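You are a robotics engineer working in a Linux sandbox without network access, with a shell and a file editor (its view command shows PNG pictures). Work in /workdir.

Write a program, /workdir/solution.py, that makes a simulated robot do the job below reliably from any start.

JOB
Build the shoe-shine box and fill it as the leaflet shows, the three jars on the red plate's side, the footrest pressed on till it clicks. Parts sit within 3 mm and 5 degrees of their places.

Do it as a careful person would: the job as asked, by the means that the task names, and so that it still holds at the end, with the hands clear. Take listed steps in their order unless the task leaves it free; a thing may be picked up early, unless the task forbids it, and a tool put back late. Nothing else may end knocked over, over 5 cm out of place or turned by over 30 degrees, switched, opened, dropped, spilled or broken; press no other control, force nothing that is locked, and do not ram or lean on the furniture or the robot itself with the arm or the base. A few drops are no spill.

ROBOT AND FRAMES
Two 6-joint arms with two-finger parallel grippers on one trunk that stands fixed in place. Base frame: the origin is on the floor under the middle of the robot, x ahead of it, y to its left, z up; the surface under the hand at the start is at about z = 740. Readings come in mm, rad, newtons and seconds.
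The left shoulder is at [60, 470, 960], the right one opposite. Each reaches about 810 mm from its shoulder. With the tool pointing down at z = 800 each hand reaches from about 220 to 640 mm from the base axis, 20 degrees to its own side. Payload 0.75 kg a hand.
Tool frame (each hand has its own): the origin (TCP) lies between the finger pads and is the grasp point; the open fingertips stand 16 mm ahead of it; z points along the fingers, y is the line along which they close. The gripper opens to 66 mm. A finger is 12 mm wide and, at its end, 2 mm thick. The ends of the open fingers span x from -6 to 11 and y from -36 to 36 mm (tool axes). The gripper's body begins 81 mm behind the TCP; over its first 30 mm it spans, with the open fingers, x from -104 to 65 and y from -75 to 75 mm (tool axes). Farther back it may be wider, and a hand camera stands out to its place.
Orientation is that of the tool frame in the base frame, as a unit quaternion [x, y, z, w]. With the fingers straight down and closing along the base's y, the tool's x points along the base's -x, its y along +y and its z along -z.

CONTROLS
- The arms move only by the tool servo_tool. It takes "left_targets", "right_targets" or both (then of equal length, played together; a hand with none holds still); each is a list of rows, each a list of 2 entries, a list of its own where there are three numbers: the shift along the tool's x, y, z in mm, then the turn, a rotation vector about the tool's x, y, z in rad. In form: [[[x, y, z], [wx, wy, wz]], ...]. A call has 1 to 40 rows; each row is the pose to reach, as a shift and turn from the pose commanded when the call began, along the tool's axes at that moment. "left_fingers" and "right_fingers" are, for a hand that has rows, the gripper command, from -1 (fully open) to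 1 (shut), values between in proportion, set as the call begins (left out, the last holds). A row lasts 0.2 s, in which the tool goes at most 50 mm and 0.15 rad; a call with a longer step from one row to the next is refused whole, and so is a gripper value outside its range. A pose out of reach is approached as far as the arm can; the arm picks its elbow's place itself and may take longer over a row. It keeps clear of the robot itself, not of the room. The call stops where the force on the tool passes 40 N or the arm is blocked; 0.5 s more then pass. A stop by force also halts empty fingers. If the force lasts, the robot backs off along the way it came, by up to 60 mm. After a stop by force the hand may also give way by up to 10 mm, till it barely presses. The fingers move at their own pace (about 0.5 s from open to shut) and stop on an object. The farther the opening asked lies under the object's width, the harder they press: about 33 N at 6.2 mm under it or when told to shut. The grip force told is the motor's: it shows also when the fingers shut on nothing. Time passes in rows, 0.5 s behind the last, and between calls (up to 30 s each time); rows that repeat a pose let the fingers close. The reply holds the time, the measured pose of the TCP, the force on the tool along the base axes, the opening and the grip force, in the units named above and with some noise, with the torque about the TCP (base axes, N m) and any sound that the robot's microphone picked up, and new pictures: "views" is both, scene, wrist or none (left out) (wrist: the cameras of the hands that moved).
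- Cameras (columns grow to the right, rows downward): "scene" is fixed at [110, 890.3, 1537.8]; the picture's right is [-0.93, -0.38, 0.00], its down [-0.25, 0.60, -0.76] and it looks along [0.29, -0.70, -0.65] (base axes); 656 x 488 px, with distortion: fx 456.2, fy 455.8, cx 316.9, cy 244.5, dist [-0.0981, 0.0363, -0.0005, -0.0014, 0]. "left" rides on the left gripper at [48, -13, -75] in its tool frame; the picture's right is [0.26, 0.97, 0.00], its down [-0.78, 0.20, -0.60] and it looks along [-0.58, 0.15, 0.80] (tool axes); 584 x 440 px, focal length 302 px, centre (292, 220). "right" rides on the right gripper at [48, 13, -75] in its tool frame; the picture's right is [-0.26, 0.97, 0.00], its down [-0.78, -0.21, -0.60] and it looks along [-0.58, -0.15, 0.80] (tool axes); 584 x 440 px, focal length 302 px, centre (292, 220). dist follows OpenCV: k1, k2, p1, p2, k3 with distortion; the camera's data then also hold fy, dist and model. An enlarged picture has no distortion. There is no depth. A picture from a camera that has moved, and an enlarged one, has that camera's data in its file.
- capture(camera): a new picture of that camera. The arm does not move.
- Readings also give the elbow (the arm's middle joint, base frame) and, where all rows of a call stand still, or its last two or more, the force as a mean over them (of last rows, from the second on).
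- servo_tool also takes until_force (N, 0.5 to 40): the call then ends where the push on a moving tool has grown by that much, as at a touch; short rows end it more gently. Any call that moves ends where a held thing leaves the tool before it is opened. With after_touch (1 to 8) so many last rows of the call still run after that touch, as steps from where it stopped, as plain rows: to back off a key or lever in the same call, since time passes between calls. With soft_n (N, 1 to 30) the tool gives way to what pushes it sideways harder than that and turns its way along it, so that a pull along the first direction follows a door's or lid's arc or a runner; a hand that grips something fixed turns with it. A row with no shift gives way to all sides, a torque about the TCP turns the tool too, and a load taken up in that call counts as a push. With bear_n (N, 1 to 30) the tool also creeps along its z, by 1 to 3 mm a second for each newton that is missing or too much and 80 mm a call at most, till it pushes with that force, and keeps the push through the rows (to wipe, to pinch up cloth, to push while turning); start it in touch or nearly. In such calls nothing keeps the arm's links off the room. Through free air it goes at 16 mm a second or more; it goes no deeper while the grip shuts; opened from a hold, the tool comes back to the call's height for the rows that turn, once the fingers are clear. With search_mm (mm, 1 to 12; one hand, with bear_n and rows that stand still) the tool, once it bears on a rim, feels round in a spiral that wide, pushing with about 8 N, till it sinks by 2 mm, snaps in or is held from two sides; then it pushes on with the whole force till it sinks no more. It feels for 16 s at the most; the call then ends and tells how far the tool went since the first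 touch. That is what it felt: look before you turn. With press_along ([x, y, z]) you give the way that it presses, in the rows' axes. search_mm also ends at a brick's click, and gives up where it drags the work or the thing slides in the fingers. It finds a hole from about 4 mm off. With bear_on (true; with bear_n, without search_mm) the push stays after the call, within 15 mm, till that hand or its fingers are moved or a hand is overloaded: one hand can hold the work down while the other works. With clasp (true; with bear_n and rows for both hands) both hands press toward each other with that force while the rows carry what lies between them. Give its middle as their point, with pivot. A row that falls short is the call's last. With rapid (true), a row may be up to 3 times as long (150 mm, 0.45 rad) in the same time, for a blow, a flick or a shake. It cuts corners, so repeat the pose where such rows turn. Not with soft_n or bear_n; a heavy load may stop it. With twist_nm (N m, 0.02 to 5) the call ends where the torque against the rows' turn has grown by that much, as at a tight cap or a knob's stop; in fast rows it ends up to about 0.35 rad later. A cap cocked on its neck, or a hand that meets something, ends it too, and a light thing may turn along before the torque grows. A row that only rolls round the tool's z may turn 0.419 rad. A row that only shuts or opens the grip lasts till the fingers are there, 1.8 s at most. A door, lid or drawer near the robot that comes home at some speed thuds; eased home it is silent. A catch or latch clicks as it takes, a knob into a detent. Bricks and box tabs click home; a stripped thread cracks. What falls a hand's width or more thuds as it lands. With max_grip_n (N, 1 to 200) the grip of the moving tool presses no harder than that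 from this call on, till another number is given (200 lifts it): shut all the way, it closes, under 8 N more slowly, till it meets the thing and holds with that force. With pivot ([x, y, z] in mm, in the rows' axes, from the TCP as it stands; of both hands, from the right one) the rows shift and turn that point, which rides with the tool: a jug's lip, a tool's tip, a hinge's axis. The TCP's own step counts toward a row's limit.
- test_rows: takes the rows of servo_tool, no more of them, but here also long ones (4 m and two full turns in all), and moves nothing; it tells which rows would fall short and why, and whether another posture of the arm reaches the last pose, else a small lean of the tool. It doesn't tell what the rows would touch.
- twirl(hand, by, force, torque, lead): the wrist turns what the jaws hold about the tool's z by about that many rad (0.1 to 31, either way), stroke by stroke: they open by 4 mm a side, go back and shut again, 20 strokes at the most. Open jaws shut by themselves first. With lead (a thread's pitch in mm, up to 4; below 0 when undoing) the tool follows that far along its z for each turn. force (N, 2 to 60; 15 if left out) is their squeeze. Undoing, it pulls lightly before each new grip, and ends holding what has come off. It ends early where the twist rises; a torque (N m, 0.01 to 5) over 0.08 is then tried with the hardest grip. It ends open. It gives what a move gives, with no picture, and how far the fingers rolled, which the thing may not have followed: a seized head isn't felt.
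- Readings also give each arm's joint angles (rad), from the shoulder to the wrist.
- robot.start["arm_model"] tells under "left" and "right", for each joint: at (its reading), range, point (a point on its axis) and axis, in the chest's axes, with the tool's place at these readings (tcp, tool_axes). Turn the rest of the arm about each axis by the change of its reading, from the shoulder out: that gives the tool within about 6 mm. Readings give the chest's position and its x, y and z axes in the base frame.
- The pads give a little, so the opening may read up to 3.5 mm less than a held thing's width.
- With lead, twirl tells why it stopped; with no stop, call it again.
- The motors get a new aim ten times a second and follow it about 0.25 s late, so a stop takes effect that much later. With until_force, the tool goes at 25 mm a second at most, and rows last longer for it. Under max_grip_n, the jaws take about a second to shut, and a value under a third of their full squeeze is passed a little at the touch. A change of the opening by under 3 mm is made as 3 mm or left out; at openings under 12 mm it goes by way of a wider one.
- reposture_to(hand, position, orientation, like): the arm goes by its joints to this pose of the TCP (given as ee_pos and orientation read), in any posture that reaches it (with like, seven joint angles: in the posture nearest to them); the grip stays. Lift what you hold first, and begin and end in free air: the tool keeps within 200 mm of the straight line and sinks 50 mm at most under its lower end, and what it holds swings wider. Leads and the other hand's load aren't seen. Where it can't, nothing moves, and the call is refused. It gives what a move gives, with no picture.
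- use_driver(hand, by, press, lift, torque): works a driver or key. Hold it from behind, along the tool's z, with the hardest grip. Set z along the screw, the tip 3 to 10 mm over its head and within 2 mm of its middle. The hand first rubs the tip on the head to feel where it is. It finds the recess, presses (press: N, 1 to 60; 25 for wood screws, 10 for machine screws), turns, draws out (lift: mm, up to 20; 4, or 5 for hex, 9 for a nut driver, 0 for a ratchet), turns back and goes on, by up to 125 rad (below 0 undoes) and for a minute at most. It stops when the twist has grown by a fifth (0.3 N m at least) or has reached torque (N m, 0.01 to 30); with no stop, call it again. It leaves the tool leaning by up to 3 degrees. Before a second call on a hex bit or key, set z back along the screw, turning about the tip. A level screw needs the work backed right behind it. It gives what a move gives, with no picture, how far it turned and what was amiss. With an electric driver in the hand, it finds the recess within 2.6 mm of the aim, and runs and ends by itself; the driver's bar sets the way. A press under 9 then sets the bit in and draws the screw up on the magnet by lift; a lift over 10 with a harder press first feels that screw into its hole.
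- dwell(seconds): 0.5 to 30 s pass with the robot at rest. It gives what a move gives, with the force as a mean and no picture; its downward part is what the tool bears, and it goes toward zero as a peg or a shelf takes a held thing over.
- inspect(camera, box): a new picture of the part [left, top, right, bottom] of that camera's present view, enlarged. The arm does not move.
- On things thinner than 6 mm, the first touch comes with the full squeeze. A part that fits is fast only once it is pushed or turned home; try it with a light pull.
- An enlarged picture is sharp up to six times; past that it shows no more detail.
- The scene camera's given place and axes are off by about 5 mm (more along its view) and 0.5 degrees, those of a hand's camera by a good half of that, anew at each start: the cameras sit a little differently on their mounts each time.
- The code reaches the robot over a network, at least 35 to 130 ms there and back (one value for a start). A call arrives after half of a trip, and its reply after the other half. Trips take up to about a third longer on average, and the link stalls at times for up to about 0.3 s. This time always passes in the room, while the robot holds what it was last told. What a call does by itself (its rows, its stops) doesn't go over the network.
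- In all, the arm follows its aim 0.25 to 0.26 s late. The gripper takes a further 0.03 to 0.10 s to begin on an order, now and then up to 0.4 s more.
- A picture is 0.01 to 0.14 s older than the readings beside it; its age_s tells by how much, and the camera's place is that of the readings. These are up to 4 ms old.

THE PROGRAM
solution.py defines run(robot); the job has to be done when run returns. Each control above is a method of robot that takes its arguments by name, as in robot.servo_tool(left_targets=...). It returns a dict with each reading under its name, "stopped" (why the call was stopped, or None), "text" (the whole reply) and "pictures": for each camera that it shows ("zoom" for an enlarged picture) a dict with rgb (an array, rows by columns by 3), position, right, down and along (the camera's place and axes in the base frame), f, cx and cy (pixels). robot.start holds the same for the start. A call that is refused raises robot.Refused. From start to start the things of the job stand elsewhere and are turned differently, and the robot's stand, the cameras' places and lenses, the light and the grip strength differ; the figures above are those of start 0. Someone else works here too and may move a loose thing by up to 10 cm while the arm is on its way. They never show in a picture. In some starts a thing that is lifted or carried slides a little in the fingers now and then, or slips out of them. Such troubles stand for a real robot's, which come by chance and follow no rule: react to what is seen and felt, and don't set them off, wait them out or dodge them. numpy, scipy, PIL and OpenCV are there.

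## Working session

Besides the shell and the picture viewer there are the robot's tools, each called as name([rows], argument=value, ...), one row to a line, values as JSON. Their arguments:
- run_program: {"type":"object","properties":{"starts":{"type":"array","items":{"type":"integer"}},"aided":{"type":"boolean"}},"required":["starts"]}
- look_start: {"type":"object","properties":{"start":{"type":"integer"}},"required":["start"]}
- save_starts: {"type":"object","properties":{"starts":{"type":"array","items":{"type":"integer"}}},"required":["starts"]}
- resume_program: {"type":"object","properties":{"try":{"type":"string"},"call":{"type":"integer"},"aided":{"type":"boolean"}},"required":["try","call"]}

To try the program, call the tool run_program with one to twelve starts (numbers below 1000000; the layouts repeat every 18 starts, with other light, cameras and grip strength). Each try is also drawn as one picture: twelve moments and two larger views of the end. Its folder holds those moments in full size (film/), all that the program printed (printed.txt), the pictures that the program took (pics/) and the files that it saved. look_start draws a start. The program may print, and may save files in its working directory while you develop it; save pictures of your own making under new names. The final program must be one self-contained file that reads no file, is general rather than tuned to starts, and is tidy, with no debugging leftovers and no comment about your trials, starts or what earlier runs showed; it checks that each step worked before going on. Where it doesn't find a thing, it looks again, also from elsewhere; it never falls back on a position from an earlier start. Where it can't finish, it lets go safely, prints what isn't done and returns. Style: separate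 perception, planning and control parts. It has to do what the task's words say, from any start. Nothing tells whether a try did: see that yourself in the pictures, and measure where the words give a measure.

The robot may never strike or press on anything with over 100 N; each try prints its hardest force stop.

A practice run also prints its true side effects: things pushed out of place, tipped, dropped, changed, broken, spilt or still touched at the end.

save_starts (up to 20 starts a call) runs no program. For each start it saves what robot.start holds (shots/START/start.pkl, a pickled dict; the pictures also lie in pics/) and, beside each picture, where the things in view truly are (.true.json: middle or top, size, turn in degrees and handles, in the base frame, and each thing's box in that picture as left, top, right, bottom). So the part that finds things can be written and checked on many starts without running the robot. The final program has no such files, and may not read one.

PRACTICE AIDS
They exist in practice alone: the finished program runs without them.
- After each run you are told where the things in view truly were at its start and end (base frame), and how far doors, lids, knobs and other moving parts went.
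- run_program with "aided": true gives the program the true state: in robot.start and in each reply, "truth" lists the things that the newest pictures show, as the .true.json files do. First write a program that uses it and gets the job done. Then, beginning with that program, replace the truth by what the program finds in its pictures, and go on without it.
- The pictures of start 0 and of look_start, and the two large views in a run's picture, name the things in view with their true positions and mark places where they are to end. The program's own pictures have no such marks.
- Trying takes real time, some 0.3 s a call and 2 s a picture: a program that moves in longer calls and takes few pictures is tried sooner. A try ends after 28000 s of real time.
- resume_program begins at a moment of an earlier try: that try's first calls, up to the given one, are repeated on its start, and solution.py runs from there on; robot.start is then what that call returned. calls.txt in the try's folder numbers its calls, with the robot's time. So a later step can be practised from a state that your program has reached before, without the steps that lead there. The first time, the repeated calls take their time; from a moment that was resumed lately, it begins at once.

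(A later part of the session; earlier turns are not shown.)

```bash
cd /workdir; cat src/e_vision.py src/f_search.py
```

```text
# ======================================================================================
# Perception: pictures, colours and edges
# ======================================================================================

def ramp(x, zero, one):
    return np.clip((x - zero) / (one - zero), 0, 1)


def colour_share(colour, tint):
    """How well tints (log RGB, less the table's) go with a named colour, from 0 to 1."""
    red, yellow, light = tint[..., 0] - tint[..., 1], tint[..., 1] - tint[..., 2], tint.max(-1)
    if colour == "tan":
        return ramp(yellow, 0.08, 0.16) * ramp(red, 0.0, 0.06) * ramp(yellow - 1.2 * red, -0.04, 0.04)
    if colour == "walnut":
        return (ramp(red, 0.04, 0.12) * ramp(red, 0.48, 0.40) * ramp(yellow, -0.08, 0.0)
                * ramp(yellow - 1.2 * red, 0.04, -0.04))
    if colour == "brown":
        return ramp(red, 0.35, 0.43) * ramp(red, 0.8, 0.68) * ramp(yellow, 0.06, 0.16)
    if colour == "red":
        return ramp(red, 0.5, 0.75) * ramp(yellow, 0.4, 0.25)
    if colour == "green":
        return ramp(red, -0.08, -0.2) * ramp(yellow, -0.12, -0.02)
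    if colour == "blue":
        return ramp(red, -0.15, -0.3) * ramp(yellow, -0.2, -0.35)
    if colour == "black":
        return ramp(light, -0.35, -0.7) * ramp(np.abs(red), 0.28, 0.18) * ramp(yellow - red / 3, 0.14, 0.04)
    return ramp(np.hypot(red, yellow), 0.2, 0.12) * ramp(light, -0.15, 0.35)


def table_tint(pictures):
    """The log RGB of the commonest light grey in these pictures."""
    tints = np.vstack([np.log(p.smooth[::4, ::4].reshape(-1, 3) + 8) for p in pictures])
    tints = tints[tints[:, 1] > np.log(70)]
    hues, centre = np.diff(tints, axis=1), vec(0.12, -0.04)
    for radius in (0.16, 0.1, 0.07, 0.05, 0.05):
        near = norm(hues - centre, 1) < radius
        if near.any():
            centre = np.median(hues[near], axis=0)
    return np.median(tints[norm(hues - centre, 1).argsort()[:len(hues) // 6]], axis=0).astype(np.float32)


class Camera(Frame):
    def __init__(self, T, parent):
        super().__init__(T, parent)
        self.grey = np.log(np.float32([118, 133, 128]))


class View:
    """A camera with its lens, and the robot's own parts that may screen things from it."""

    def __init__(self, camera, screens, focal=FOCAL, centre=PICTURE_SIZE / 2, size=PICTURE_SIZE):
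        self.camera, self.screens = camera, screens
        self.focal, self.centre, self.size = focal, centre - 0.5, size

    def project(self, points):
        """Pixels and depths of points in the base frame."""
        local = apply(inverse(self.camera.world()), points)
        depth = np.maximum(local[..., 2], 1e-3)
        return local[..., :2] / depth[..., None] * self.focal + self.centre, depth

    def holds(self, pixels, border=4):
        return ((pixels > border) & (pixels < self.size - 1 - border)).all(-1)

    def frame(self, points):
        """The part of the view to enlarge for some points, or None if the whole does as well."""
        pixels, depth = self.project(points)
        pixels = pixels[self.holds(pixels) & (depth > 15)]
        if not len(pixels):
            return None
        share = max(0.25, ((np.ptp(pixels, axis=0) + 50 * self.focal / depth.mean()) / self.size).max())
        half = share * self.size / 2
        middle = np.clip((pixels.min(0) + pixels.max(0)) / 2, half, self.size - half)
        return np.r_[middle - half, middle + half].round().astype(int).tolist() if share < 0.75 else None

    def shows(self, points, blockers, but=None):
        """Which of the points are in sight."""
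        pixels, depth = self.project(points)
        seen = self.holds(pixels) & (depth > 15)
        seen[seen] = ~hidden(points[seen], self.camera.world()[:3, 3],
                             [b for b in blockers + self.screens if b is not but])
        return seen


class Picture(View):
    def __init__(self, data, camera, screens):
        self.smooth = cv2.GaussianBlur(np.asarray(data["rgb"], np.float32), (0, 0), 0.7)
        self.grain = 0.3 + 2.0 * float(np.median(np.abs(np.diff(self.smooth[::3], axis=1))))
        super().__init__(camera, screens, data["f"], vec(data["cx"], data["cy"]), vec(*self.smooth.shape[1::-1]))
        self.relight(camera.grey)

    def keep(self, belief):
        """Cuts the picture loose from the moving camera, so that it can be used later on."""
        still = Camera(np.eye(4), self.camera)
        belief.add(still, np.zeros(6))
        belief.attach(still, None)
        self.camera = still
        self.screens = [Body(b.kind, inverse(still.world()) @ b.world(), still) for b in self.screens]

    def beside(self, bodies):
        """1 where the picture shows none of the bodies, else 0."""
        pixels = np.stack(np.meshgrid(*(np.arange(1.5, n, 4) for n in self.size)), -1)
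        rays = np.dstack([(pixels - self.centre) / self.focal, np.ones(pixels.shape[:2])])
        T = self.camera.world()
        covered = hidden(apply(T, 1000 * rays.reshape(-1, 3)), T[:3, 3], bodies, 0.1)
        free = cv2.erode(np.uint8(~covered).reshape(rays.shape[:2]), np.ones((3, 3), np.uint8))
        return cv2.resize(free, self.smooth.shape[1::-1], interpolation=cv2.INTER_NEAREST)

    def unscreened(self):
        return self.beside(self.screens)

    def sample(self, pixels):
        pixels = pixels.astype(np.float32)
        return cv2.remap(self.smooth, pixels[..., 0], pixels[..., 1], cv2.INTER_CUBIC,
                         borderMode=cv2.BORDER_REPLICATE).clip(0, None)

    def relight(self, grey):
        """Takes the table's usual tint in this camera, and allows for this picture's exposure."""
        tints = np.log(self.smooth[::4, ::4].reshape(-1, 3) + 8) - grey
        table = tints[(norm(np.diff(tints), 1) < 0.06) & (np.abs(tints[:, 1]) < 0.45), 1]
        self.grey = grey + np.float32(np.median(table) if len(table) > 0.1 * len(tints) else 0)

    def tint(self, rgb):
        return np.log(rgb + 8) - self.grey


def hidden(points, eye, blockers, depth=1.5):
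    """Which points have one of the blockers between them and the eye."""
    result = np.zeros(len(points), bool)
    rays = points - eye
    for body in blockers:
        T = body.world()
        middle = apply(T, body.shape.middle) - eye
        along = np.clip(rays @ middle / (rays * rays).sum(1), 0, 1)
        near = np.flatnonzero(~result & (norm(along[:, None] * rays - middle, 1) < body.shape.radius))
        if len(near):
            back = inverse(T)
            result[near] = body.shape.crossing(apply(back, points[near]), apply(back, eye)) > depth
    return result


class Edges:
    """Samples along the edges of a body at the pose T that a picture should show."""

    def __init__(self, picture, body, T, blockers):
        self.picture, self.colour = picture, body.kind.colour
        camera = picture.camera.world()
        eye = apply(inverse(T), camera[:3, 3])
        points, tangents, outward, edge = body.shape.contour(eye)
        pixels, depth = picture.project(apply(T, points))
        along = (picture.project(apply(T, points + 0.1 * tangents))[0] - pixels) * 10
        length = norm(along, 1)
        length *= picture.holds(pixels) & (depth > 15) & (length > 0.25 * picture.focal / depth)
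        density = 1.2 / np.sqrt(np.bincount(edge, length)[edge] + 10)
        k = np.flatnonzero(np.diff(np.floor(np.cumsum(length * density) + 0.5), prepend=0))
        k = k[body.shape.crossing(points[k] + 0.05 * outward[k], eye) < 0.3]
        k = k[picture.shows(apply(T, points[k]), blockers, body)]

        self.points, self.pixels, self.edge, self.scale = points[k], pixels[k], edge[k], picture.focal / depth[k]
        self.along = unit(along[k])
        across = self.along[:, ::-1] * (-1, 1)
        ray = (self.pixels - picture.centre) / picture.focal
        slope = np.c_[across, -(across * ray).sum(1)] * self.scale[:, None] @ camera[:3, :3].T @ T[:3, :3]
        sign = np.where((slope * outward[k]).sum(1, keepdims=True) < 0, -1, 1)
        self.across = sign * across
        self.J = sign * np.c_[slope, np.cross(self.points, slope)]

    def __len__(self):
        return len(self.edge)

    def promise(self):
        """The information about the body's pose that these edges would give."""
        weight = 1 / (np.bincount(self.edge)[self.edge] * (0.2 ** 2 + (0.1 * self.scale) ** 2) + 0.5 ** 2)
        return self.J.T @ (self.J * weight[:, None])

    def crowded(self):
        """Which samples have another edge so close beside them that the two blur into one."""
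        apart = self.pixels[:, None] - self.pixels
        return ((np.abs((apart * self.across).sum(2)) < 2.5) & (np.abs((apart * self.along).sum(2)) < 10)
                & (np.abs(self.across @ self.across.T) > 0.95) & (self.edge[:, None] != self.edge)).any(1)

    def steps(self, reach):
        """Offsets across each sample, every half pixel, and how clear a step of colour lies there."""
        pad = 6
        offsets = np.arange(-2 * reach - pad - 1, 2 * reach + pad + 2) / 2
        line = self.pixels[:, None] + offsets[:, None] * self.across[:, None]
        rgb = sum(self.picture.sample(line + t * self.along[:, None]) for t in (-1.5, 0, 1.5)) / 3
        slope = norm(rgb[:, 2:] - rgb[:, :-2], 2)
        before, peak, after = (slope[:, pad + k:slope.shape[1] - pad + k] for k in (-1, 0, 1))
        rise = peak - 0.6 * np.minimum(slope[:, :-2 * pad], slope[:, 2 * pad:])
        inside = rgb[:, pad - 3:-pad - 5]
        faint = self.picture.grain + 0.012 * inside.mean(2)
        clear = ramp(rise / faint, 0.7, 2.5) * (0.7 + 0.3 * ramp(rise / faint, 2.5, 10))
        clear *= (peak > before) & (peak >= after)
        clear *= 0.3 + 0.7 * np.sqrt(colour_share(self.colour, self.picture.tint(inside)))
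        return offsets[pad + 1:-pad - 1] + 0.25 * (before - after) / np.minimum(before - 2 * peak + after, -1e-6), clear

    def nearest(self, reach):
        """The offset of the likeliest step near each sample, and its weight."""
        offsets, clear = self.steps(reach)
        best = (clear * np.exp(-0.5 * (offsets / (0.5 * reach)) ** 2)).argmax(1)
        rows = np.arange(len(self))
        return offsets[rows, best].clip(-reach, reach), clear[rows, best]


def consensus(J, clear, reach, rng):
    """The unit-normal errors x at which most samples, shifted by J x pixels, meet a step."""
    x = rng.normal(size=(1500, J.shape[1])) * 1.2
    x[0] = 0
    rows = np.arange(len(J)) * (clear.shape[1] + 2)
    worth = min(1.0, 60 / len(J))
    shape = np.linalg.inv(np.linalg.cholesky(J.T @ J / len(J) + np.eye(J.shape[1]) * reach ** 2 / 200))
    for width in np.geomspace(max(reach / 7, 1.0), 0.7, 5):
        radius = int(4 * width)
        padded = np.pad(clear, ((0, 0), (radius, radius)))
        score = np.max([padded[:, k:k + clear.shape[1]] * np.exp(-0.5 * ((k - radius) / (2 * width)) ** 2)
                        for k in range(2 * radius + 1)], axis=0)
        score = np.pad(score, ((0, 0), (1, 1))).ravel().astype(np.float32)
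        columns = (2 * (x @ J.T + reach) + 1.5).clip(0, clear.shape[1] + 1).astype(int)
        order = np.argsort(0.5 * (x * x).sum(1) - worth * score[rows + columns].sum(1))
        best = x[order[:40]]
        x = np.repeat(best, 20, axis=0) + rng.normal(size=(800, J.shape[1])) @ shape * (0.5 * width)
        x[:40] = best
    return best[0]


class Match:
    """The pose at which a body's edges fit some pictures best, given a doubt about its pose."""

    def __init__(self, body, pictures, doubt, blockers, start=None):
        self.body, self.pictures, self.blockers = body, pictures, blockers
        self.start = body.world() if start is None else start
        self.T, self.information, self.support, self.count, self.strain = self.start, np.zeros((6, 6)), 0.0, 0, 0.0
        values, vectors = np.linalg.eigh(doubt)
        self.root = vectors * np.sqrt(values.clip(1e-12, None))
        self.x = np.zeros(6)
        for reach in self._search():
            self._refine(reach)

    def _edges(self):
        found = (Edges(picture, self.body, self.T, self.blockers) for picture in self.pictures)
        return [edges for edges in found if len(edges)]

    def _move(self, x):
        self.x, self.strain = x, float(norm(x))
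        self.T = self.start @ twist(self.root @ x)

    def _search(self):
        self.edges = self._edges()
        if sum(map(len, self.edges)) < 6:
            return ()
        J = np.vstack([edges.J for edges in self.edges]) @ self.root
        reach = int(min(3 * np.percentile(norm(J, 1), 90) + 2, 60))
        if reach <= 3:
            return 3, 2
        clear = np.vstack([edges.steps(reach)[1] for edges in self.edges])
        self._move(consensus(J, clear, reach, np.random.default_rng(0)))
        return (5, 3, 2) if reach > 12 else (3, 2)

    def _refine(self, reach):
        self.edges = self._edges()
        self.count = sum(map(len, self.edges))
        if not self.count:
            return
        J = np.vstack([edges.J for edges in self.edges])
        offsets, clear = map(np.concatenate, zip(*(edges.nearest(reach) for edges in self.edges)))
        noise = np.concatenate([0.35 + 0.6 * edges.crowded() for edges in self.edges])
        scale = np.concatenate([edges.scale for edges in self.edges])
        labels = np.concatenate([edges.edge + 10000 * n for n, edges in enumerate(self.edges)])
        member = (labels == np.unique(labels)[:, None]).astype(float)
        bias = 0.2 ** 2 + (0.1 * member @ scale / member.sum(1)) ** 2
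        A, step = np.c_[J, offsets], np.zeros(6)
        for width in np.geomspace(reach, 1.0, 4):
            misfit = (offsets - J @ self.root @ step) / (width * np.maximum(1, 0.25 * scale))
            weight = clear / (1 + misfit ** 2) ** 2 / noise ** 2
            sums = (member * weight) @ A
            normal = A.T @ (A * weight[:, None]) - sums.T @ (sums / (member @ weight + 1 / bias)[:, None])
            step = np.linalg.solve(self.root.T @ normal[:6, :6] @ self.root + np.eye(6),
                                   self.root.T @ normal[:6, 6] - self.x)
        self.fits = clear * np.exp(-0.5 * misfit ** 2)
        self.support = float(self.fits.mean())
        self.information = normal[:6, :6]
        self._move(self.x + step)


# ======================================================================================
# Perception: finding things
# ======================================================================================

TABLE_AREA = (vec(230, -640), vec(860, 700))


def resting(kind, turn, height):
    """The pose of a thing that is turned so and rests at that height, centred on the origin."""
    corners = np.vstack(kind.shape.corners) @ turn.T
    middle = turn @ kind.shape.middle
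    return pose(turn, (-middle[0], -middle[1], height - corners[:, 2].min()))


def level_doubt(T, across, up, tilt, yaw):
    """The covariance, in its own axes, of a thing that may be off so much in the room's axes."""
    root = np.kron(np.eye(2), T[:3, :3].T) * spread(across, across, up, tilt, tilt, yaw)
    return root @ root.T


class Chart:
    """How strongly a colour shows, taking many pictures together, in the space over the table."""

    CELL = 3.0

    def __init__(self, colour, pictures, known, area):
        self.pictures, self.low = pictures, area[0]
        self.size = tuple(((area[1] - area[0]) / self.CELL).astype(int))
        explained = [body for body in known if body.kind.colour == colour]
        self.shares = [np.uint8(255 * colour_share(colour, p.tint(p.smooth))) * p.unscreened * p.beside(explained)
                       for p in pictures]

    def layer(self, z):
        total, weights = np.zeros((2, *self.size[::-1]), np.float32)
        plane = np.array([[self.CELL, 0, self.low[0]], [0, self.CELL, self.low[1]], [0, 0, z], [0, 0, 1]])
        for p, share in zip(self.pictures, self.shares):
            H = np.c_[np.eye(3, 2) * p.focal, np.r_[p.centre, 1]] @ inverse(p.camera.world())[:3] @ plane
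            depth = H[2, 0] * np.arange(self.size[0]) + H[2, 1] * np.arange(self.size[1])[:, None] + H[2, 2]
            weight = np.float32((depth > 30) * (250 / np.maximum(depth, 200)) ** 3)
            for sums, image in ((total, share), (weights, p.unscreened)):
                sums += weight * cv2.warpPerspective(image, H, self.size, flags=cv2.WARP_INVERSE_MAP)
        return total / 255 / (weights + 0.03)

    def _stencils(self, kind, rest):
        """For some heights, the chart's layer and a stencil: positive in the thing, negative round it."""
        half = int((kind.shape.radius + 14) / self.CELL)
        x, y = np.meshgrid(*[np.arange(-half, half + 1) * self.CELL] * 2)
        stencils = []
        for z in np.quantile(apply(rest, kind.shape.spots)[:, 2], (0.25, 0.6, 0.93)):
            points = apply(inverse(rest), np.c_[x.ravel(), y.ravel(), np.full(x.size, z)])
            distance = kind.shape.distance(points).reshape(x.shape)
            inside, outside = distance < 1, (distance > 4) & (distance < 14)
            stencils.append((self.layer(z), np.float32(inside / (inside.sum() + 1) - 0.7 * outside / outside.sum())))
        return half, stencils

    def peaks(self, kind, rest):
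        """The poses, turned and shifted from `rest`, at which the colours suggest such a thing."""
        half, stencils = self._stencils(kind, rest)
        period = 2 * np.pi / (max(len(kind.same), len(kind.alike)) if rest[2, 2] > 0.9 else 1)
        best, yaws = np.zeros((2, *self.size[::-1]), np.float32)
        for yaw in np.linspace(0, period, int(period * kind.shape.radius / 9) + 1, endpoint=False):
            turn = cv2.getRotationMatrix2D((half, half), -yaw / RAD, 1)
            score = sum(cv2.filter2D(layer, -1, cv2.warpAffine(s, turn, s.shape), borderType=cv2.BORDER_CONSTANT)
                        for layer, s in stencils) / len(stencils)
            yaws[score > best] = yaw
            best = np.maximum(best, score)
        rows, columns = np.nonzero((best == cv2.dilate(best, np.ones((9, 9), np.uint8))) & (best > 0.1))
        order = np.argsort(-best[rows, columns])[:60]
        return [upright(*(self.low + self.CELL * vec(c, r)), 0, yaws[r, c]) @ rest
                for r, c in zip(rows[order], columns[order])]


def in_sight(body, picture, blockers):
    """The pixels of those of a body's spots that the picture shows, and their share of all."""
    points = apply(body.world(), body.shape.spots)
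    seen = picture.shows(points, blockers, body)
    return picture.project(points[seen])[0], seen.mean()


def best_pictures(body, pictures, blockers, count):
    """The pictures that show most of a body, and largest."""
    worth = [in_sight(body, p, blockers)[1] ** 1.5 * p.focal / max(p.project(body.world()[:3, 3])[1], 150)
             for p in pictures]
    return [pictures[k] for k in np.argsort(worth)[::-1][:count] if worth[k] > 0.1]


def colour_fill(body, picture, blockers):
    """The share of a body, as far as it is in sight, that shows its colour."""
    pixels, share = in_sight(body, picture, blockers)
    return float(colour_share(body.kind.colour, picture.tint(picture.sample(pixels[None]))).mean()) if share else 0.0


def overlap(a, b):
    """The share of the body a that lies inside the body b."""
    return float((b.shape.distance(apply(inverse(b.world()) @ a.world(), a.shape.spots)) < 1).mean())


class Guess:
    """A thing that may be there, fitted to the pictures that show it best."""

    def __init__(self, belief, kind, T, doubt, pictures, blockers):
        self.body = body = Body(kind, T)
        self.pictures = best_pictures(body, pictures, blockers, 4)
        fit = fill = count = 0
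        for picture in self.pictures:
            through = adjoint(inverse(body.T) @ picture.camera.world())
            both = doubt + through @ belief.doubt(picture.camera) @ through.T + 1e-9 * np.eye(6)
            match = Match(body, [picture], both, blockers)
            fit += match.support * match.count - 0.5 * match.strain ** 2
            fill += match.count * colour_fill(Body(kind, match.T), picture, blockers)
            count += match.count
            if match.support > 0.4:
                body.T = body.T @ twist(doubt @ np.linalg.solve(both, untwist(inverse(body.T) @ match.T)))
                doubt = doubt - doubt @ np.linalg.solve(np.eye(6) + match.information @ both, match.information) @ doubt
        self.support, self.fill = fit / (count + 10), fill / (count + 1)
        self.score = self.support * (0.5 + 0.5 * self.fill)


class Scene:
    """The things on the table, as far as they are known."""

    def __init__(self, belief):
        self.belief, self.things = belief, []
        self.footprints = np.zeros((0, 2))

    @property
    def floor(self):
        return next(iter(self.all(FLOOR)), None)

    def all(self, kind):
        return [body for body in self.things if body.kind is kind]

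    def on_table(self, points):
        """Which points lie among the places where things have stood, and so over the table."""
        edges = ConvexHull(self.footprints).equations
        return (points[..., :2] @ edges[:, :2].T + edges[:, 2]).max(-1) < 8

    def see(self, body, picture, least=0.45, slack=None):
        """Fits a body to a picture and, if it fits well, takes that in. Gives the match, or None.

        `slack` is the covariance of a move that the body may have made unnoticed.
        """
        doubt = self.belief.doubt(body, picture.camera)
        match, moved = Match(body, [picture], doubt, self.things), False
        if slack is not None:
            other = Match(body, [picture], doubt + slack, self.things)
            moved = other.support > match.support + (0.04 if match.strain < 4 else -0.02)
            match = other if moved else match
        if match.support < least or match.count < 10 or match.strain > 6:
            return None
        if moved:
            self.belief.loosen(body, slack)
        self.belief.update(body, picture.camera, inverse(picture.camera.world()) @ match.T, match.information)
        return match

    def check_turn(self, body, picture):
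        """Turns a body to the one of its look-alike turns that fits best; tells whether it stayed."""
        doubt = self.belief.doubt(body, picture.camera) + leeway(0.5, 0.5, 0.5, 0.5, 0.5, 0.5)
        turns = pose(rot_z(body.kind.alike))
        matches = [Match(body, [picture], doubt, self.things, body.world() @ turn) for turn in turns]
        best = np.argmax([m.support + 0.03 * (k == 0) for k, m in enumerate(matches)])
        self.belief.turn(body, turns[best])
        return best == 0

    def forget(self, body):
        self.things.remove(body)
        self.belief.remove(body)

    def take(self, guess, doubt):
        """Adds a guessed thing to the scene."""
        body = guess.body
        self.things.append(body)
        self.footprints = np.r_[self.footprints, apply(body.T, body.shape.spots)[:, :2]]
        self.belief.begin(body, doubt)
        for picture in guess.pictures:
            self.see(body, picture)
        return body

    def vacant(self, body):
        return all(max(overlap(body, other), overlap(other, body)) < 0.25 for other in self.things)

    def choose(self, kind, count, places, pictures, doubts, least=0.3):
        """Adds the `count` things of a kind that fit the pictures best, starting from `places`."""
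        guesses = [Guess(self.belief, kind, T, level_doubt(T, *doubts), pictures, self.things)
                   for place in places for T in place @ pose(rot_z(kind.alike[:1 if kind is FLOOR else None]))]
        chosen = []
        for guess in sorted(guesses, key=lambda g: -g.score):
            if len(chosen) < count and guess.score > least and self.vacant(guess.body):
                chosen.append(self.take(guess, level_doubt(guess.body.T, *doubts)))
        return chosen

    def find(self, kind, count, pictures, rests, area=TABLE_AREA, least=0.3):
        """Looks for things of a kind wherever the chart's colours suggest one."""
        chart, places = Chart(kind.colour, pictures, self.things, area), []
        for rest in rests:
            places += itertools.islice((T for T in chart.peaks(kind, rest) if self.vacant(Body(kind, T))), count + 3)
        slack = 25.0 if kind is LEAFLET else 4 + kind.shape.radius / 25
        doubts = slack, {POST: 2.0, FLOOR: 0.1}.get(kind, 0.7), 0.1, slack / kind.shape.radius / RAD
        return self.choose(kind, count, places, pictures, doubts, least)

    def find_in_rack(self, kind, count, pictures):
        """Looks for boards in the rack's other slots, beside those that are known."""
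        boards = [body.world() for body in self.things if body.kind in BOARDS and tilt_of(body.world()) < 0.2]
        places = []
        for T in [board @ shift(y=slot * RACK_PITCH) for board in boards for slot in (-2, -1, 1, 2)]:
            if all(norm(T[:3, 3] - other[:3, 3]) > RACK_PITCH / 2 for other in places + boards):
                places.append(T)
        return self.choose(kind, count, places, pictures, (2.0, 0.5, 0.5, 0.7))

    def missing(self, wanted):
        """How many of the wanted things (kind: number) are not known."""
        return {kind: number - len(self.all(kind)) for kind, number in wanted.items() if len(self.all(kind)) < number}

    def find_missing(self, wanted, pictures, area=TABLE_AREA, fallen=False):
        """Looks for the missing things; `fallen` ones may lie any way up, also on the box's floor."""
        for kind, number in self.missing(wanted).items():
            if kind in BOARDS:
                number -= len(self.find_in_rack(kind, number, pictures))
            if number:
                self.find(kind, number, pictures, rests_of(kind, fallen), area)

    def review(self, pictures):
        """Forgets the loose things that these pictures should show and do not."""
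        for body in [body for body in self.things if body.parent is None and body.kind in NEEDED]:
            telling = [p for p in best_pictures(body, pictures, self.things, 3) if in_sight(body, p, self.things)[1] > 0.6]
            slack = level_doubt(body.T, 4, 0.3, 0.3, 4)
            if len(telling) > 1 and not any([self.see(body, picture, 0.35, slack) for picture in telling]):
                self.forget(body)


def rests_of(kind, fallen=False):
    """How a thing may stand or lie on the table."""
    if kind is FLOOR:
        return [upright(0, 0, TABLE_Z + 20)]
    if not fallen:
        turns = [np.eye(3), rot_y(np.pi / 2)][:1 + (kind is POST)]
        return [resting(kind, turn, TABLE_Z + RACK_BASE * (kind in BOARDS)) for turn in turns]
    turns = [np.eye(3), rot_x(np.pi / 2)]
    return [resting(kind, turn, TABLE_Z + height) for turn in turns for height in (0, 20)]
```

```bash
cd /workdir; cat src/g_grasps.py src/h_planning.py src/i_transfer.py
```

```text
# ======================================================================================
# Planning: where things belong, and how they can be held
# ======================================================================================

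FITS = {POST: (None, 7.0, 12.0), LONG_PANEL: (POST, 114.0, WALL), SHORT_PANEL: (POST, 67.0, WALL),
        DIVIDER: (LONG_PANEL, 74.5, WALL), HANDLE: (SHORT_PANEL, 121.5, WALL), RAIL: (POST, POST_Y, 12.0),
        FOOTREST: (HANDLE, 28.0, 11.0)}


class Goal:
    """A place in the box, in the floor's frame.

    A part meets its mates at two mouths along its x, and goes into them by `rise` mm.
    """

    def __init__(self, kind, x, y, z, yaw=0):
        self.kind, self.T, self.body = kind, upright(x, y, z, yaw * RAD), None
        self.mate, self.span, self.rise = FITS.get(kind, (None, 20.0, WALL))
        self.ends = vec((-self.span, 0, kind.shape.low[2]), (self.span, 0, kind.shape.low[2]))
        self.mouths = self.ends + self.rise * UP


def leaflet_steps():
    """The leaflet's steps in their order; within a step the order is free."""
    corners = ((-1, -1), (1, -1), (1, 1), (-1, 1))
    return [
        [Goal(POST, sx * POST_X, sy * POST_Y, 0, 90 * k) for k, (sx, sy) in enumerate(corners)],
        [Goal(LONG_PANEL, 0, s * POST_Y, 0, 90 + 90 * s) for s in (-1, 1)],
        [Goal(SHORT_PANEL, s * POST_X, 0, 0, 90 * s) for s in (-1, 1)],
        [Goal(DIVIDER, s * DIVIDER_X, 0, 0, 90) for s in (-1, 1)],
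        [Goal(HANDLE, 0, 0, 0)],
        [Goal(RAIL, s * POST_X, 0, 46, 90) for s in (-1, 1)],
        [Goal(kind, s * ITEM_X, -ITEM_Y, 0) for s, kind in ((0, BROWN_JAR), (-1, BLACK_JAR), (1, WHITE_JAR))],
        [Goal(kind, s * ITEM_X, ITEM_Y, 0) for s, kind in ((0, BRUSH), (-1, BOTTLE), (1, CAN))],
        [Goal(FOOTREST, 0, 0, 124)],
    ]


class Box:
    """The box, as far as it is built."""

    def __init__(self, scene):
        self.scene, self.steps = scene, leaflet_steps()
        self.goals = [goal for step in self.steps for goal in step]

    def loose(self, kind):
        return [body for body in self.scene.all(kind) if all(goal.body is not body for goal in self.goals)]

    def mates(self, goal):
        """The filled goals whose parts take a goal's two ends; none if that is the floor."""
        filled = [g for g in self.goals if g.kind is goal.mate and g.body is not None]
        return [min(filled, key=lambda g: g.kind.shape.distance(apply(inverse(g.T), [mouth])))
                for mouth in apply(goal.T, goal.mouths) if filled]

    def seat(self, goal):
        """A goal's pose in the base frame, as its mates really stand."""
        off = np.zeros((2, 3))
        for k, mate in enumerate(self.mates(goal)):
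            off[k] = apply(inverse(goal.T) @ mate.body.T @ inverse(mate.T) @ goal.T, goal.mouths[k]) - goal.mouths[k]
        x, y, _ = off.mean(0)
        return self.scene.floor.world() @ goal.T @ upright(x, y, 0, (off[1, 1] - off[0, 1]) / (2 * goal.span))

    def misfit(self, goal, body):
        """How far each end of a body is from its place, in the goal's axes."""
        return apply(inverse(self.seat(goal)) @ body.world(), goal.ends) - goal.ends


class Grasp:
    """A tool pose in a thing's frame, the thing's width there, and how unwelcome that hold is."""

    def __init__(self, T, width, cost=0.0):
        self.T, self.width, self.cost = T, width, cost
        self.opening = min(FULL_GAP, width + 13)


def pinches(point, closing, width, cost=0.0, ahead=0.0, count=24):
    """The grasps that close along an axis on a point, which lies `ahead` of the TCP."""
    y = unit(closing)
    z = unit(np.cross(y, np.cross(-UP, y))) if abs(y[2]) < 0.9 else vec(0, 1, 0)
    square_on = pose(np.c_[np.cross(y, z), y, z], point)
    return [Grasp(square_on @ pose(rot_y(pitch) @ rot_z(roll)) @ shift(z=-ahead), width, cost + ahead / 12)
            for pitch in np.arange(count) * 2 * np.pi / count for roll in HALVES]


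def board_pinches(places, thickness, z=33):
    grasps = []
    for x in places:
        grasps += pinches((x, 0, z), (0, 1, 0), thickness, (x / 55) ** 2, count=48 if abs(x) > 90 else 24)
        grasps += pinches((x, 0, WALL / 2), UP, WALL, 3 + (x / 55) ** 2, 17 - thickness / 2)
    return grasps


def round_pinches(*levels):
    return [grasp for z, width, cost, ahead in levels for grasp in pinches((0, 0, z), (0, 1, 0), width, cost, ahead)]


def all_pinches(kind):
    if kind is POST:
        return [grasp for closing in np.eye(3)[:2] for z, cost, ahead in ((26, 0, 0), (36, 0.5, 0), (12, 1, 0), (23, 0.5, 8))
                for grasp in pinches((0, 0, z), closing, 28, cost, ahead)]
    if kind is LONG_PANEL:
        return board_pinches((0, -22, 22, -58, 58, -75, 75, -92, 92, -106, 106), 10)
    if kind is SHORT_PANEL:
        return board_pinches((-18, 18, -33, 33, -48, 48), 10)
    if kind is DIVIDER:
        return board_pinches((20, 36, 52), 6)
    if kind is HANDLE:
        return [grasp for x, z, cost in ((0, 120, 0), (22, 118, 0.2), (45, 114, 0.7), (62, 105, 1.3), (62, 60, 2), (0, 30, 2))
                for grasp in pinches((x, 0, z), (0, 1, 0), 10, cost)] + board_pinches((105,), 10)
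    if kind is RAIL:
        return [grasp for x in (0, 25, 50) for ahead in (13, 14.5)
                for grasp in pinches((x, 0, 6), (0, 1, 0), 28, (x / 55) ** 2, ahead)]
    if kind is FOOTREST:
        return [grasp for x, width, cost in ((-18, 39, 0), (-60, 44, 2), (50, 56, 2)) for ahead in (0, 8)
                for grasp in pinches((x, 0, 16), (0, 1, 0), width, cost, ahead)]
    if kind is BOTTLE:
        return round_pinches((93, 24.6, 0, 0), (95, 24.6, 0, 10), (55, 44, 0.5, 0), (30, 44, 1, 0))
    if kind is CAN:
        return round_pinches((85, 43.4, 0, 0), (92, 43.4, 0, 10), (60, 43.4, 0.3, 0), (35, 43.4, 1, 0))
    if kind is BRUSH:
        return round_pinches((68, 30, 0, 0), (68, 30, 0, 10), (42, 18, 1, 0), (24, 45, 2, 8))
    return round_pinches((45, 46, 0, 0), (54, 47, 0.3, 0), (55, 47, 0, 10), (22, 46, 1, 0))


@functools.cache
def grasps_of(kind):
    """The grasps of a kind that leave room for the hand; its `same` turns give the others."""
    grasps = all_pinches(kind)
    poses, openings = np.array([g.T for g in grasps]), np.array([g.opening for g in grasps])
    room = Space([Body(kind)], ()).hand(poses, openings)
    return [grasp for grasp, free in zip(grasps, room) if free > 2.5]


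# ======================================================================================
# Planning: room, routes and viewpoints
# ======================================================================================

FIXTURES = [Body(Kind(name, Shape().block(box).done(), "black")) for name, box in (
    ("table", (150, 1000, -900, 900, 600, TABLE_Z)), ("platform", (-200, 190, -800, 800, 600, 826)),
    ("left shoulder", (-20, 135, 395, 545, 600, 1000)), ("right shoulder", (-20, 135, -545, -395, 600, 1000)))]
BACK_OFF = 45.0


@functools.cache
def skin_of(shape, spacing):
    return shape.skin(spacing)


class Space:
    """Tells how far, up to FAR mm, a hand, an arm or a thing is from some obstacles."""

    FAR = 28.0

    def __init__(self, obstacles, fixtures=FIXTURES):
        self.obstacles = [(inverse(body.world()), body.shape) for body in (*obstacles, *fixtures)]

    def shape(self, poses, shape, spacing):
        points = skin_of(shape, spacing)
        room = np.full(len(poses), self.FAR)
        for back, obstacle in self.obstacles:
            local = back @ poses
            half = (obstacle.high - obstacle.low) / 2 + self.FAR
            reach = np.abs(local[:, :3, :3]) @ (shape.high - shape.middle)
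            middles = local[:, :3, :3] @ shape.middle + local[:, :3, 3]
            near = np.flatnonzero((np.abs(middles - obstacle.middle) < half + reach).all(1))
            for some in np.array_split(near, len(near) // 100 + 1) if len(near) else ():
                cloud = apply(local[some], points)
                inside = (np.abs(cloud - obstacle.middle) < half).all(2)
                if inside.any():
                    distances = np.full(inside.shape, self.FAR)
                    distances[inside] = obstacle.distance(cloud[inside])
                    room[some] = np.minimum(room[some], distances.min(1))
        return room

    def hand(self, poses, gap):
        fingers = [self.shape(poses @ shift(y=sign * gap / 2), shape, 6) for sign, shape in FINGER_SHAPES.items()]
        return np.min(fingers + [self.shape(poses, PALM_SHAPE, 12) - 2], axis=0)

    def arm(self, arm, postures):
        """The room of an arm in these postures, with its fingers and its load as they are."""
        poses = arm.tool.true_pose(postures)
        forearm = joint_frames(arm.side, postures + arm.tool.offsets(postures))[2]
        room = np.minimum(self.hand(poses, arm.gap), self.shape(forearm, FOREARM_SHAPE, 24) - 6)
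        if arm.held is not None:
            room = np.minimum(room, self.shape(poses @ arm.held.T, arm.held.shape, 8))
        return room


class Planner:
    def __init__(self, rig, scene):
        self.rig, self.scene = rig, scene
        self.rng = np.random.default_rng(0)

    def standing(self, but=None):
        """The things that are in neither hand."""
        return [b for b in self.scene.things if b is not but and all(b is not arm.held for arm in self.rig.arms)]

    def space(self, arm):
        """All that an arm can run into now."""
        return Space([b for b in self.scene.things if b is not arm.held] + self.rig.other(arm).bodies)

    def route(self, arm, goal, margin=14.0):
        """Postures that lead from the present one to `goal` with room to spare, or None."""
        space, ends = self.space(arm), np.array([arm.q, goal])
        end_room = space.arm(arm, ends)
        raised = arm.tool.readings_for(shift(z=vec(25, 60, 110, 170))[:, None] @ arm.tool.true_pose(ends)).reshape(-1, 6)
        drawn = arm.tool.readings_for(arm.tool.true_pose(ends) @ shift(z=vec(-30, -80))[:, None]).reshape(-1, 6)
        share = self.rng.uniform(-0.1, 1.1, (70, 1))
        others = ends[0] + share * (ends[1] - ends[0]) + self.rng.normal(size=(70, 6)) * 0.22 - vec(0, 0.35, 0, 0, 0, 0)
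        nodes = np.r_[raised, drawn, others]
        nodes = nodes[joint_room(nodes) > 0]
        nodes = np.r_[ends, nodes[space.arm(arm, nodes) > margin]] if len(nodes) else ends
        lengths = norm((nodes[:, None] - nodes) * vec(450, 450, 350, 180, 220, 120), 2) + 10
        checked = set()
        for _ in range(250):
            before = dijkstra(lengths, indices=1, return_predecessors=True)[1]
            if before[0] < 0:
                break
            path = [0]
            while path[-1] != 1:
                path.append(before[path[-1]])
            for i, j in zip(path, path[1:]):
                if (i, j) not in checked:
                    way = np.linspace(0, lengths[i, j], int(lengths[i, j] / 14) + 3)
                    needed = np.full(len(way), margin)
                    for node, gone in ((i, way), (j, way[::-1])):
                        if node < 2:
                            needed = np.minimum(needed, end_room[node] - 1.5 + 0.1 * gone)
                    if (space.arm(arm, np.linspace(nodes[i], nodes[j], len(way))) < needed).any():
                        lengths[i, j] = lengths[j, i] = 0
                        break
                    checked.add((i, j))
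            else:
                return nodes[path[1:]]
        return None

    def hook(self, arm):
        """The tool's pose in the floor's frame with its fingertips in the hole nearest to its shoulder."""
        floor = self.scene.floor.world()
        holes = apply(floor, [(x, y, -6) for x in (-POST_X, POST_X) for y in (-POST_Y, POST_Y)])
        hole = holes[norm(holes - SHOULDER[arm.side], 1).argmin()]
        poses = pose(tool_turn(QUARTERS[:, None] + yaw_of(floor), vec(0, 10) * RAD).reshape(-1, 3, 3), hole) @ pose(p=-FINGER_TIP)
        ease = np.minimum(joint_room(arm.tool.readings_for(poses)), 0.3) - 2 * (1 + poses[:, 2, 2])
        return inverse(floor) @ poses[ease.argmax()]

    def _views(self, arm, target, distances, aside=()):
        """Free postures in which an arm's camera looks at a point, and their views."""
        other = self.rig.other(arm)
        turns = tool_turn(np.arange(24)[:, None] * np.pi / 12, vec(-25, -10, 5, 20, 35, 50) * RAD).reshape(-1, 3, 3)
        rays = unit(vec((0, -0.3, 1), (-0.4, -0.45, 1), (0.4, -0.45, 1), (0, 0.05, 1)))
        targets = apply(arm.camera.T, (vec(*distances)[:, None, None] * rays).reshape(-1, 3))
        postures = arm.tool.readings_for((pose(turns, target)[:, None] @ pose(p=-targets)).reshape(-1, 4, 4))
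        postures = self.rng.permutation(postures[joint_room(postures) > 0.08])[:500]
        space = Space([b for b in self.scene.things if b is not arm.held] + list(aside))
        postures = postures[space.arm(arm, postures) > 20][:150]
        views = []
        for T in arm.tool.true_pose(postures):
            own = [Body(b.kind, T @ b.T) for b in (*arm.fingers.values(), arm.held) if b is not None]
            views.append(View(Frame(T @ arm.camera.T), own + list(aside[:len(other.bodies)])))
        return postures, views

    def overviews(self, arm, place, count=4):
        """Some postures, high up, from which an arm's camera sees the table round a place."""
        ground = np.r_[place[:2], TABLE_Z + 22]
        postures, views = self._views(arm, ground, (280, 340, 400))
        points = ground + np.c_[self.rng.normal(size=(80, 2)) * 65, np.zeros(80)]
        sights = [view.shows(points, self.scene.things) / view.project(ground)[1] for view in views]
        eyes = np.reshape([view.camera.T[:3, 3] for view in views], (-1, 3))
        usable = arm.tool.true_pose(postures)[:, 2, 3] > TABLE_Z + 180
        chosen, wanted = [], np.ones(len(points))
        while usable.any() and len(chosen) < count:
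            best = np.argmax(np.where(usable, np.array(sights) @ wanted, -1))
            chosen.append(postures[best])
            wanted[sights[best] > 0] *= 0.4
            usable &= norm(eyes - eyes[best], 1) > 90
        return chosen

    def viewpoints(self, arm, subjects, focus, aside=()):
        """Postures from which an arm's camera would tell most about some bodies near the points
        `focus`, the best first. What the other camera sees of them now is taken as known."""
        other = self.rig.other(arm)
        postures, views = self._views(arm, focus.mean(0), (130, 175, 240, 330), other.bodies + list(aside))
        things = [b for b in self.scene.things if b is not arm.held]
        sight = [v.shows(focus, [b for b in things if b not in subjects]).mean()
                 / np.sqrt(v.project(focus.mean(0))[1]) for v in views]
        present = View(other.camera, other.bodies[:2])
        known = [Edges(present, b, b.world(), things).promise() + np.diag(spread(2, 2, 2, 2, 2, 2) ** -2.0) for b in subjects]

        def doubt(k):
            total = 0.0
            for body, information in zip(subjects, known):
                covariance = np.linalg.inv(information + Edges(views[k], body, body.world(), things).promise())
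                local = apply(inverse(body.world()), focus)
                for point in local[body.shape.distance(local) < 15]:
                    J = adjoint(pose(p=-point))[:3]
                    total += np.trace(J @ covariance @ J.T)
            return total * (1 + 0.05 * norm(postures[k] - arm.q))

        return [postures[k] for k in sorted(np.argsort(sight)[::-1][:30], key=doubt)]


# ======================================================================================
# Planning: by which hands and grasps a thing gets to its goal
# ======================================================================================

REGRASP_COST, HANDOVER_COST = 4.0, 12.0
MEETING_PLACES = ((380, 0, 960), (380, 0, 1030))
STAGE_RISE = 45.0


def stop_costs(arm, places, grasps, rise, space):
    """For each place and grasp, what it costs to take or leave a thing there: going along the
    fingers with the hand open, and straight up or down by `rise` with it shut."""
    poses = (places[..., None, :, :] @ np.array([g.T for g in grasps]))
    widths, openings = (np.broadcast_to([getattr(g, size) for g in grasps], poses.shape[:-2])
                        for size in ("width", "opening"))
    stations = [(poses, openings), (poses @ shift(z=-BACK_OFF), openings), (shift(z=rise + 10) @ poses, widths),
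                (poses @ shift(z=-BACK_OFF / 2), openings), (shift(z=rise / 2) @ poses, widths)]
    ease, room = np.where(poses[..., 2, 2] < -0.25, 1.0, -1.0), np.full(widths.shape, Space.FAR)
    for (T, _), slack in zip(stations, (-0.03, 0.03, 0.0)):
        live = ease > 0
        ease[live] = np.minimum(ease[live], joint_room(arm.tool.readings_for(T[live])) + slack)
    for T, gap in stations:
        live = (ease > 0) & (room > 1.5)
        room[live] = np.minimum(room[live], space.hand(T[live], gap[live]))
    costs = 1.5 * ramp(ease, 0.3, 0) ** 2 + 2 * ramp(room, 7, 1.5) ** 2 + 2.5 * (1 + poses[..., 2, 2])
    return np.where((ease > 0) & (room > 1.5), costs, np.inf)


def placing_costs(arm, floor, goal, grasps, space):
    """For each grasp, what it costs to put a thing in at its goal, and how it is turned there.

    A round thing may be set down a little tilted, as it rights itself.
    """
    tilts = vec(0, -7, 7) * RAD if goal.kind.round else vec(0)
    turns = shift(z=23 * np.abs(tilts)) @ pose(rot_z(goal.kind.same))[:, None] @ pose(rot_x(tilts))
    turns = turns.reshape(-1, 4, 4)
    costs = stop_costs(arm, floor @ goal.T @ turns, grasps, goal.rise, space) + 0.3 * turns[:, 2, 3:]
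    return costs.min(0) + [g.cost for g in grasps], turns[costs.argmin(0)]


def goal_costs(arms, floor, goals, some):
    """What it would cost to fill some of the goals, each in its turn, with the floor at that pose."""
    built, costs = [Body(FLOOR, floor)], {}
    for goal in goals:
        if goal in some:
            costs[goal] = min(placing_costs(arm, floor, goal, grasps_of(goal.kind), Space(built))[0].min() for arm in arms)
        built.append(Body(goal.kind, floor @ goal.T))
    return costs


def floor_move(arms, scene, goals):
    """How far to draw the floor so that all goals are in reach, and which rails are in its way."""
    def trouble(costs):
        return sum(np.clip(cost - 2.2, 0, 10) for cost in costs.values())

    floor = scene.floor.world()
    costs = goal_costs(arms, floor, goals, goals)
    hard = [goal for goal in goals if costs[goal] > 2.2]
    options = [(trouble(costs) - 2.5, vec(0, 0), [])]
    for length, bearing in itertools.product((25, 40, 55, 70), vec(0, -30, 30, -60, 60) * RAD):
        offset = -length * vec(np.cos(bearing), np.sin(bearing))
        there = shift(*offset) @ floor
        near = [body for body in scene.things if body is not scene.floor and Space([body], ()).shape(
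            there[None], FLOOR.shape, 8)[0] < (27 if body.kind in (RAIL, *BOARDS) else 12)]
        effort = length / 40 + 0.7 * len(near)
        movable = all(body.kind is RAIL and body.world()[0, 3] + offset[0] > 272 for body in near)
        if movable and effort < min(option[0] for option in options):
            options.append((effort + trouble(goal_costs(arms, there, goals, hard)), offset, near))
    for _, offset, near in sorted(options, key=lambda option: option[0]):
        if not offset.any() or max(goal_costs(arms, shift(*offset) @ floor, goals, goals).values()) < np.inf:
            return offset, near


class Transfer:
    """The ways from anywhere to a thing's goal: direct, set down and taken anew, or handed over."""

    def __init__(self, planner, body, goal):
        self.rig, self.scene, self.body, self.goal = planner.rig, planner.scene, body, goal
        self.others = planner.standing(body)
        self.space, self.grasps = Space(self.others), grasps_of(body.kind)
        self.turns = pose(rot_z(body.kind.same))
        self.direct = {arm: self._placing(arm, self.grasps)[0] for arm in self.rig.arms}

    def _placing(self, arm, grasps):
        return placing_costs(arm, self.scene.floor.world(), self.goal, grasps, self.space)

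    def stages(self):
        """Poses on the table or the box's floor, between the arms, where the thing can be left."""
        kind, floor = self.body.kind, self.scene.floor
        attitudes = [rot_z(yaw) for yaw in np.arange(0, 2 * np.pi / len(kind.same) - 1e-6, np.pi / 6)]
        if tilt_of(self.body.world()) > 0.8 and kind is POST:
            attitudes += [rot_z(yaw) @ rot_y(np.pi / 2) @ rot_z(side) for yaw in np.arange(8) * np.pi / 4 for side in QUARTERS]
        x, y = (grid.ravel() for grid in np.meshgrid(np.arange(290, 520, 12), np.arange(-160, 161, 16)))
        reach = np.hypot(x - SHOULDER["left"][0], np.abs(y) + SHOULDER["left"][1])
        on_floor, on_table = Space([b for b in self.others if b is not floor], ()), Space(self.others, ())
        stages = []
        for attitude in attitudes:
            poses = shift(x, y) @ resting(kind, attitude, TABLE_Z)
            corners = apply(poses, list(itertools.product(*zip(kind.shape.low, kind.shape.high))))
            over = (np.abs(apply(inverse(floor.world()), corners)[..., :2]) < (140, 68)).all((1, 2))
            beside = ~over & self.scene.on_table(corners).all(1)
            poses[over, 2, 3] += floor.world()[2, 3] - TABLE_Z
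            room = np.zeros(len(poses))
            for some, space in ((over, on_floor), (beside, on_table)):
                room[some] = np.minimum(*(space.shape(shift(z=z) @ poses[some], kind.shape, 8) for z in (0, 35)))
            for some in (over & (room > 7), beside & (room > 7)):
                if some.any():
                    stages.append(poses[some][(reach - 4 * room)[some].argmin()])
        return np.reshape(stages, (-1, 4, 4))

    def _stage_stops(self, arm, grasps):
        return stop_costs(arm, self.stages[:, None] @ self.turns, grasps, STAGE_RISE, self.space)

    def prospects(self):
        """What the rest of the way costs from each stage, and from each arm's each grasp."""
        holding = np.array([g.cost for g in self.grasps])
        stops = {arm: self._stage_stops(arm, self.grasps).min(1) for arm in self.rig.arms}
        onward = dict(self.direct)
        for _ in range(3):
            staged = REGRASP_COST + np.min([(stops[arm] + onward[arm]).min(1) for arm in onward], axis=0)
            for arm in onward:
                by_stage = (stops[arm] + staged[:, None]).min(0, initial=np.inf) + holding
                onward[arm] = np.minimum(self.direct[arm], by_stage)
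        return staged, onward

    def handover(self, giver, given):
        """How the other hand can take the thing from a grasp: cost, its grasp, the giver's pose."""
        taker, shape = self.rig.other(giver), self.body.shape
        hand = Space([Body(FINGER[sign], given.T @ shift(y=sign * gap / 2)) for sign in (-1, 1)
                      for gap in (given.width, given.opening)] + [Body(PALM, given.T)], ())
        headings = HANDED[giver.side] * vec(20, 45, 70, 95, 120) * RAD
        attitudes = tool_turn(headings[:, None], vec(10, 30, 50, 70, 90) * RAD)[:, :, None] @ rot_z(np.arange(12) * np.pi / 6)
        tools = pose(attitudes.reshape(-1, 1, 3, 3), MEETING_PLACES).reshape(-1, 4, 4)
        tools = tools @ pose(p=-apply(inverse(given.T), shape.middle))
        ease = joint_room(giver.tool.readings_for(tools))
        usable = ease > 0.1
        usable[usable] = np.minimum(self.space.hand(tools[usable], given.width),
                                    self.space.shape(tools[usable] @ inverse(given.T), shape, 8)) > 20
        tools, ease, costs = tools[usable], ease[usable], self.prospects[1][taker]
        for k in np.argsort(costs)[:np.isfinite(costs).sum()]:
            for turn in self.turns[::1 + len(self.turns) // 12]:
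                grasp = Grasp(turn @ self.grasps[k].T, self.grasps[k].width)
                way = grasp.T @ shift(z=-BACK_OFF * vec(0, 0.5, 1))
                if len(tools) and hand.hand(way, grasp.opening).min() > 10:
                    taking = (tools @ inverse(given.T))[:, None] @ way
                    both = np.minimum(ease, joint_room(taker.tool.readings_for(taking)).min(1))
                    best = both.argmax()
                    if both[best] > 0.1 and self.space.hand(taking[best], grasp.opening).min() > 20:
                        return HANDOVER_COST + costs[k], grasp, tools[best]
        return np.inf, None, None

    def pickup(self, direct_only):
        """The best way to take the thing from where it rests: cost, arm and grasp."""
        stops = {arm: stop_costs(arm, self.body.world() @ self.turns, self.grasps, 30, self.space)
                 for arm in self.rig.arms}

        def options(onward):
            for arm, costs in stops.items():
                total = costs.min(0) + onward[arm]
                for k in np.argsort(total)[:6]:
                    grasp = self.grasps[k]
                    yield total[k], arm, Grasp(self.turns[costs[:, k].argmin()] @ grasp.T, grasp.width)

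        def cheapest(some):
            return min(some, key=lambda option: option[0])

        best = cheapest(options(self.direct))
        if direct_only:
            return best
        best = cheapest(options(self.prospects[1]))
        if best[0] == np.inf:
            holding = dict.fromkeys(stops, [g.cost for g in self.grasps])
            best = cheapest([best] + [(cost + self.handover(arm, grasp)[0], arm, grasp)
                                      for cost, arm, grasp in options(holding) if cost < np.inf])
        return best

    def next_move(self, arm):
        """What to do with the thing in a hand: ("place", its turn at the goal), ("stage", a pose),
        ("hand over", (the other hand's grasp, this hand's pose)) or (None, None)."""
        held = Grasp(inverse(self.body.T), arm.gap)
        cost, turn = (column[0] for column in self._placing(arm, [held]))
        if cost < 2 * REGRASP_COST:
            return "place", turn
        costs = self._stage_stops(arm, [held])[..., 0] + self.prospects[0][:, None]
        if min(cost, costs.min(initial=np.inf)) == np.inf:
            cost, *meeting = self.handover(arm, held)
            return ("hand over", meeting) if cost < np.inf else (None, None)
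        if cost <= costs.min(initial=np.inf):
            return "place", turn
        stage, turn = np.unravel_index(costs.argmin(), costs.shape)
        return "stage", self.stages[stage] @ self.turns[turn]
```

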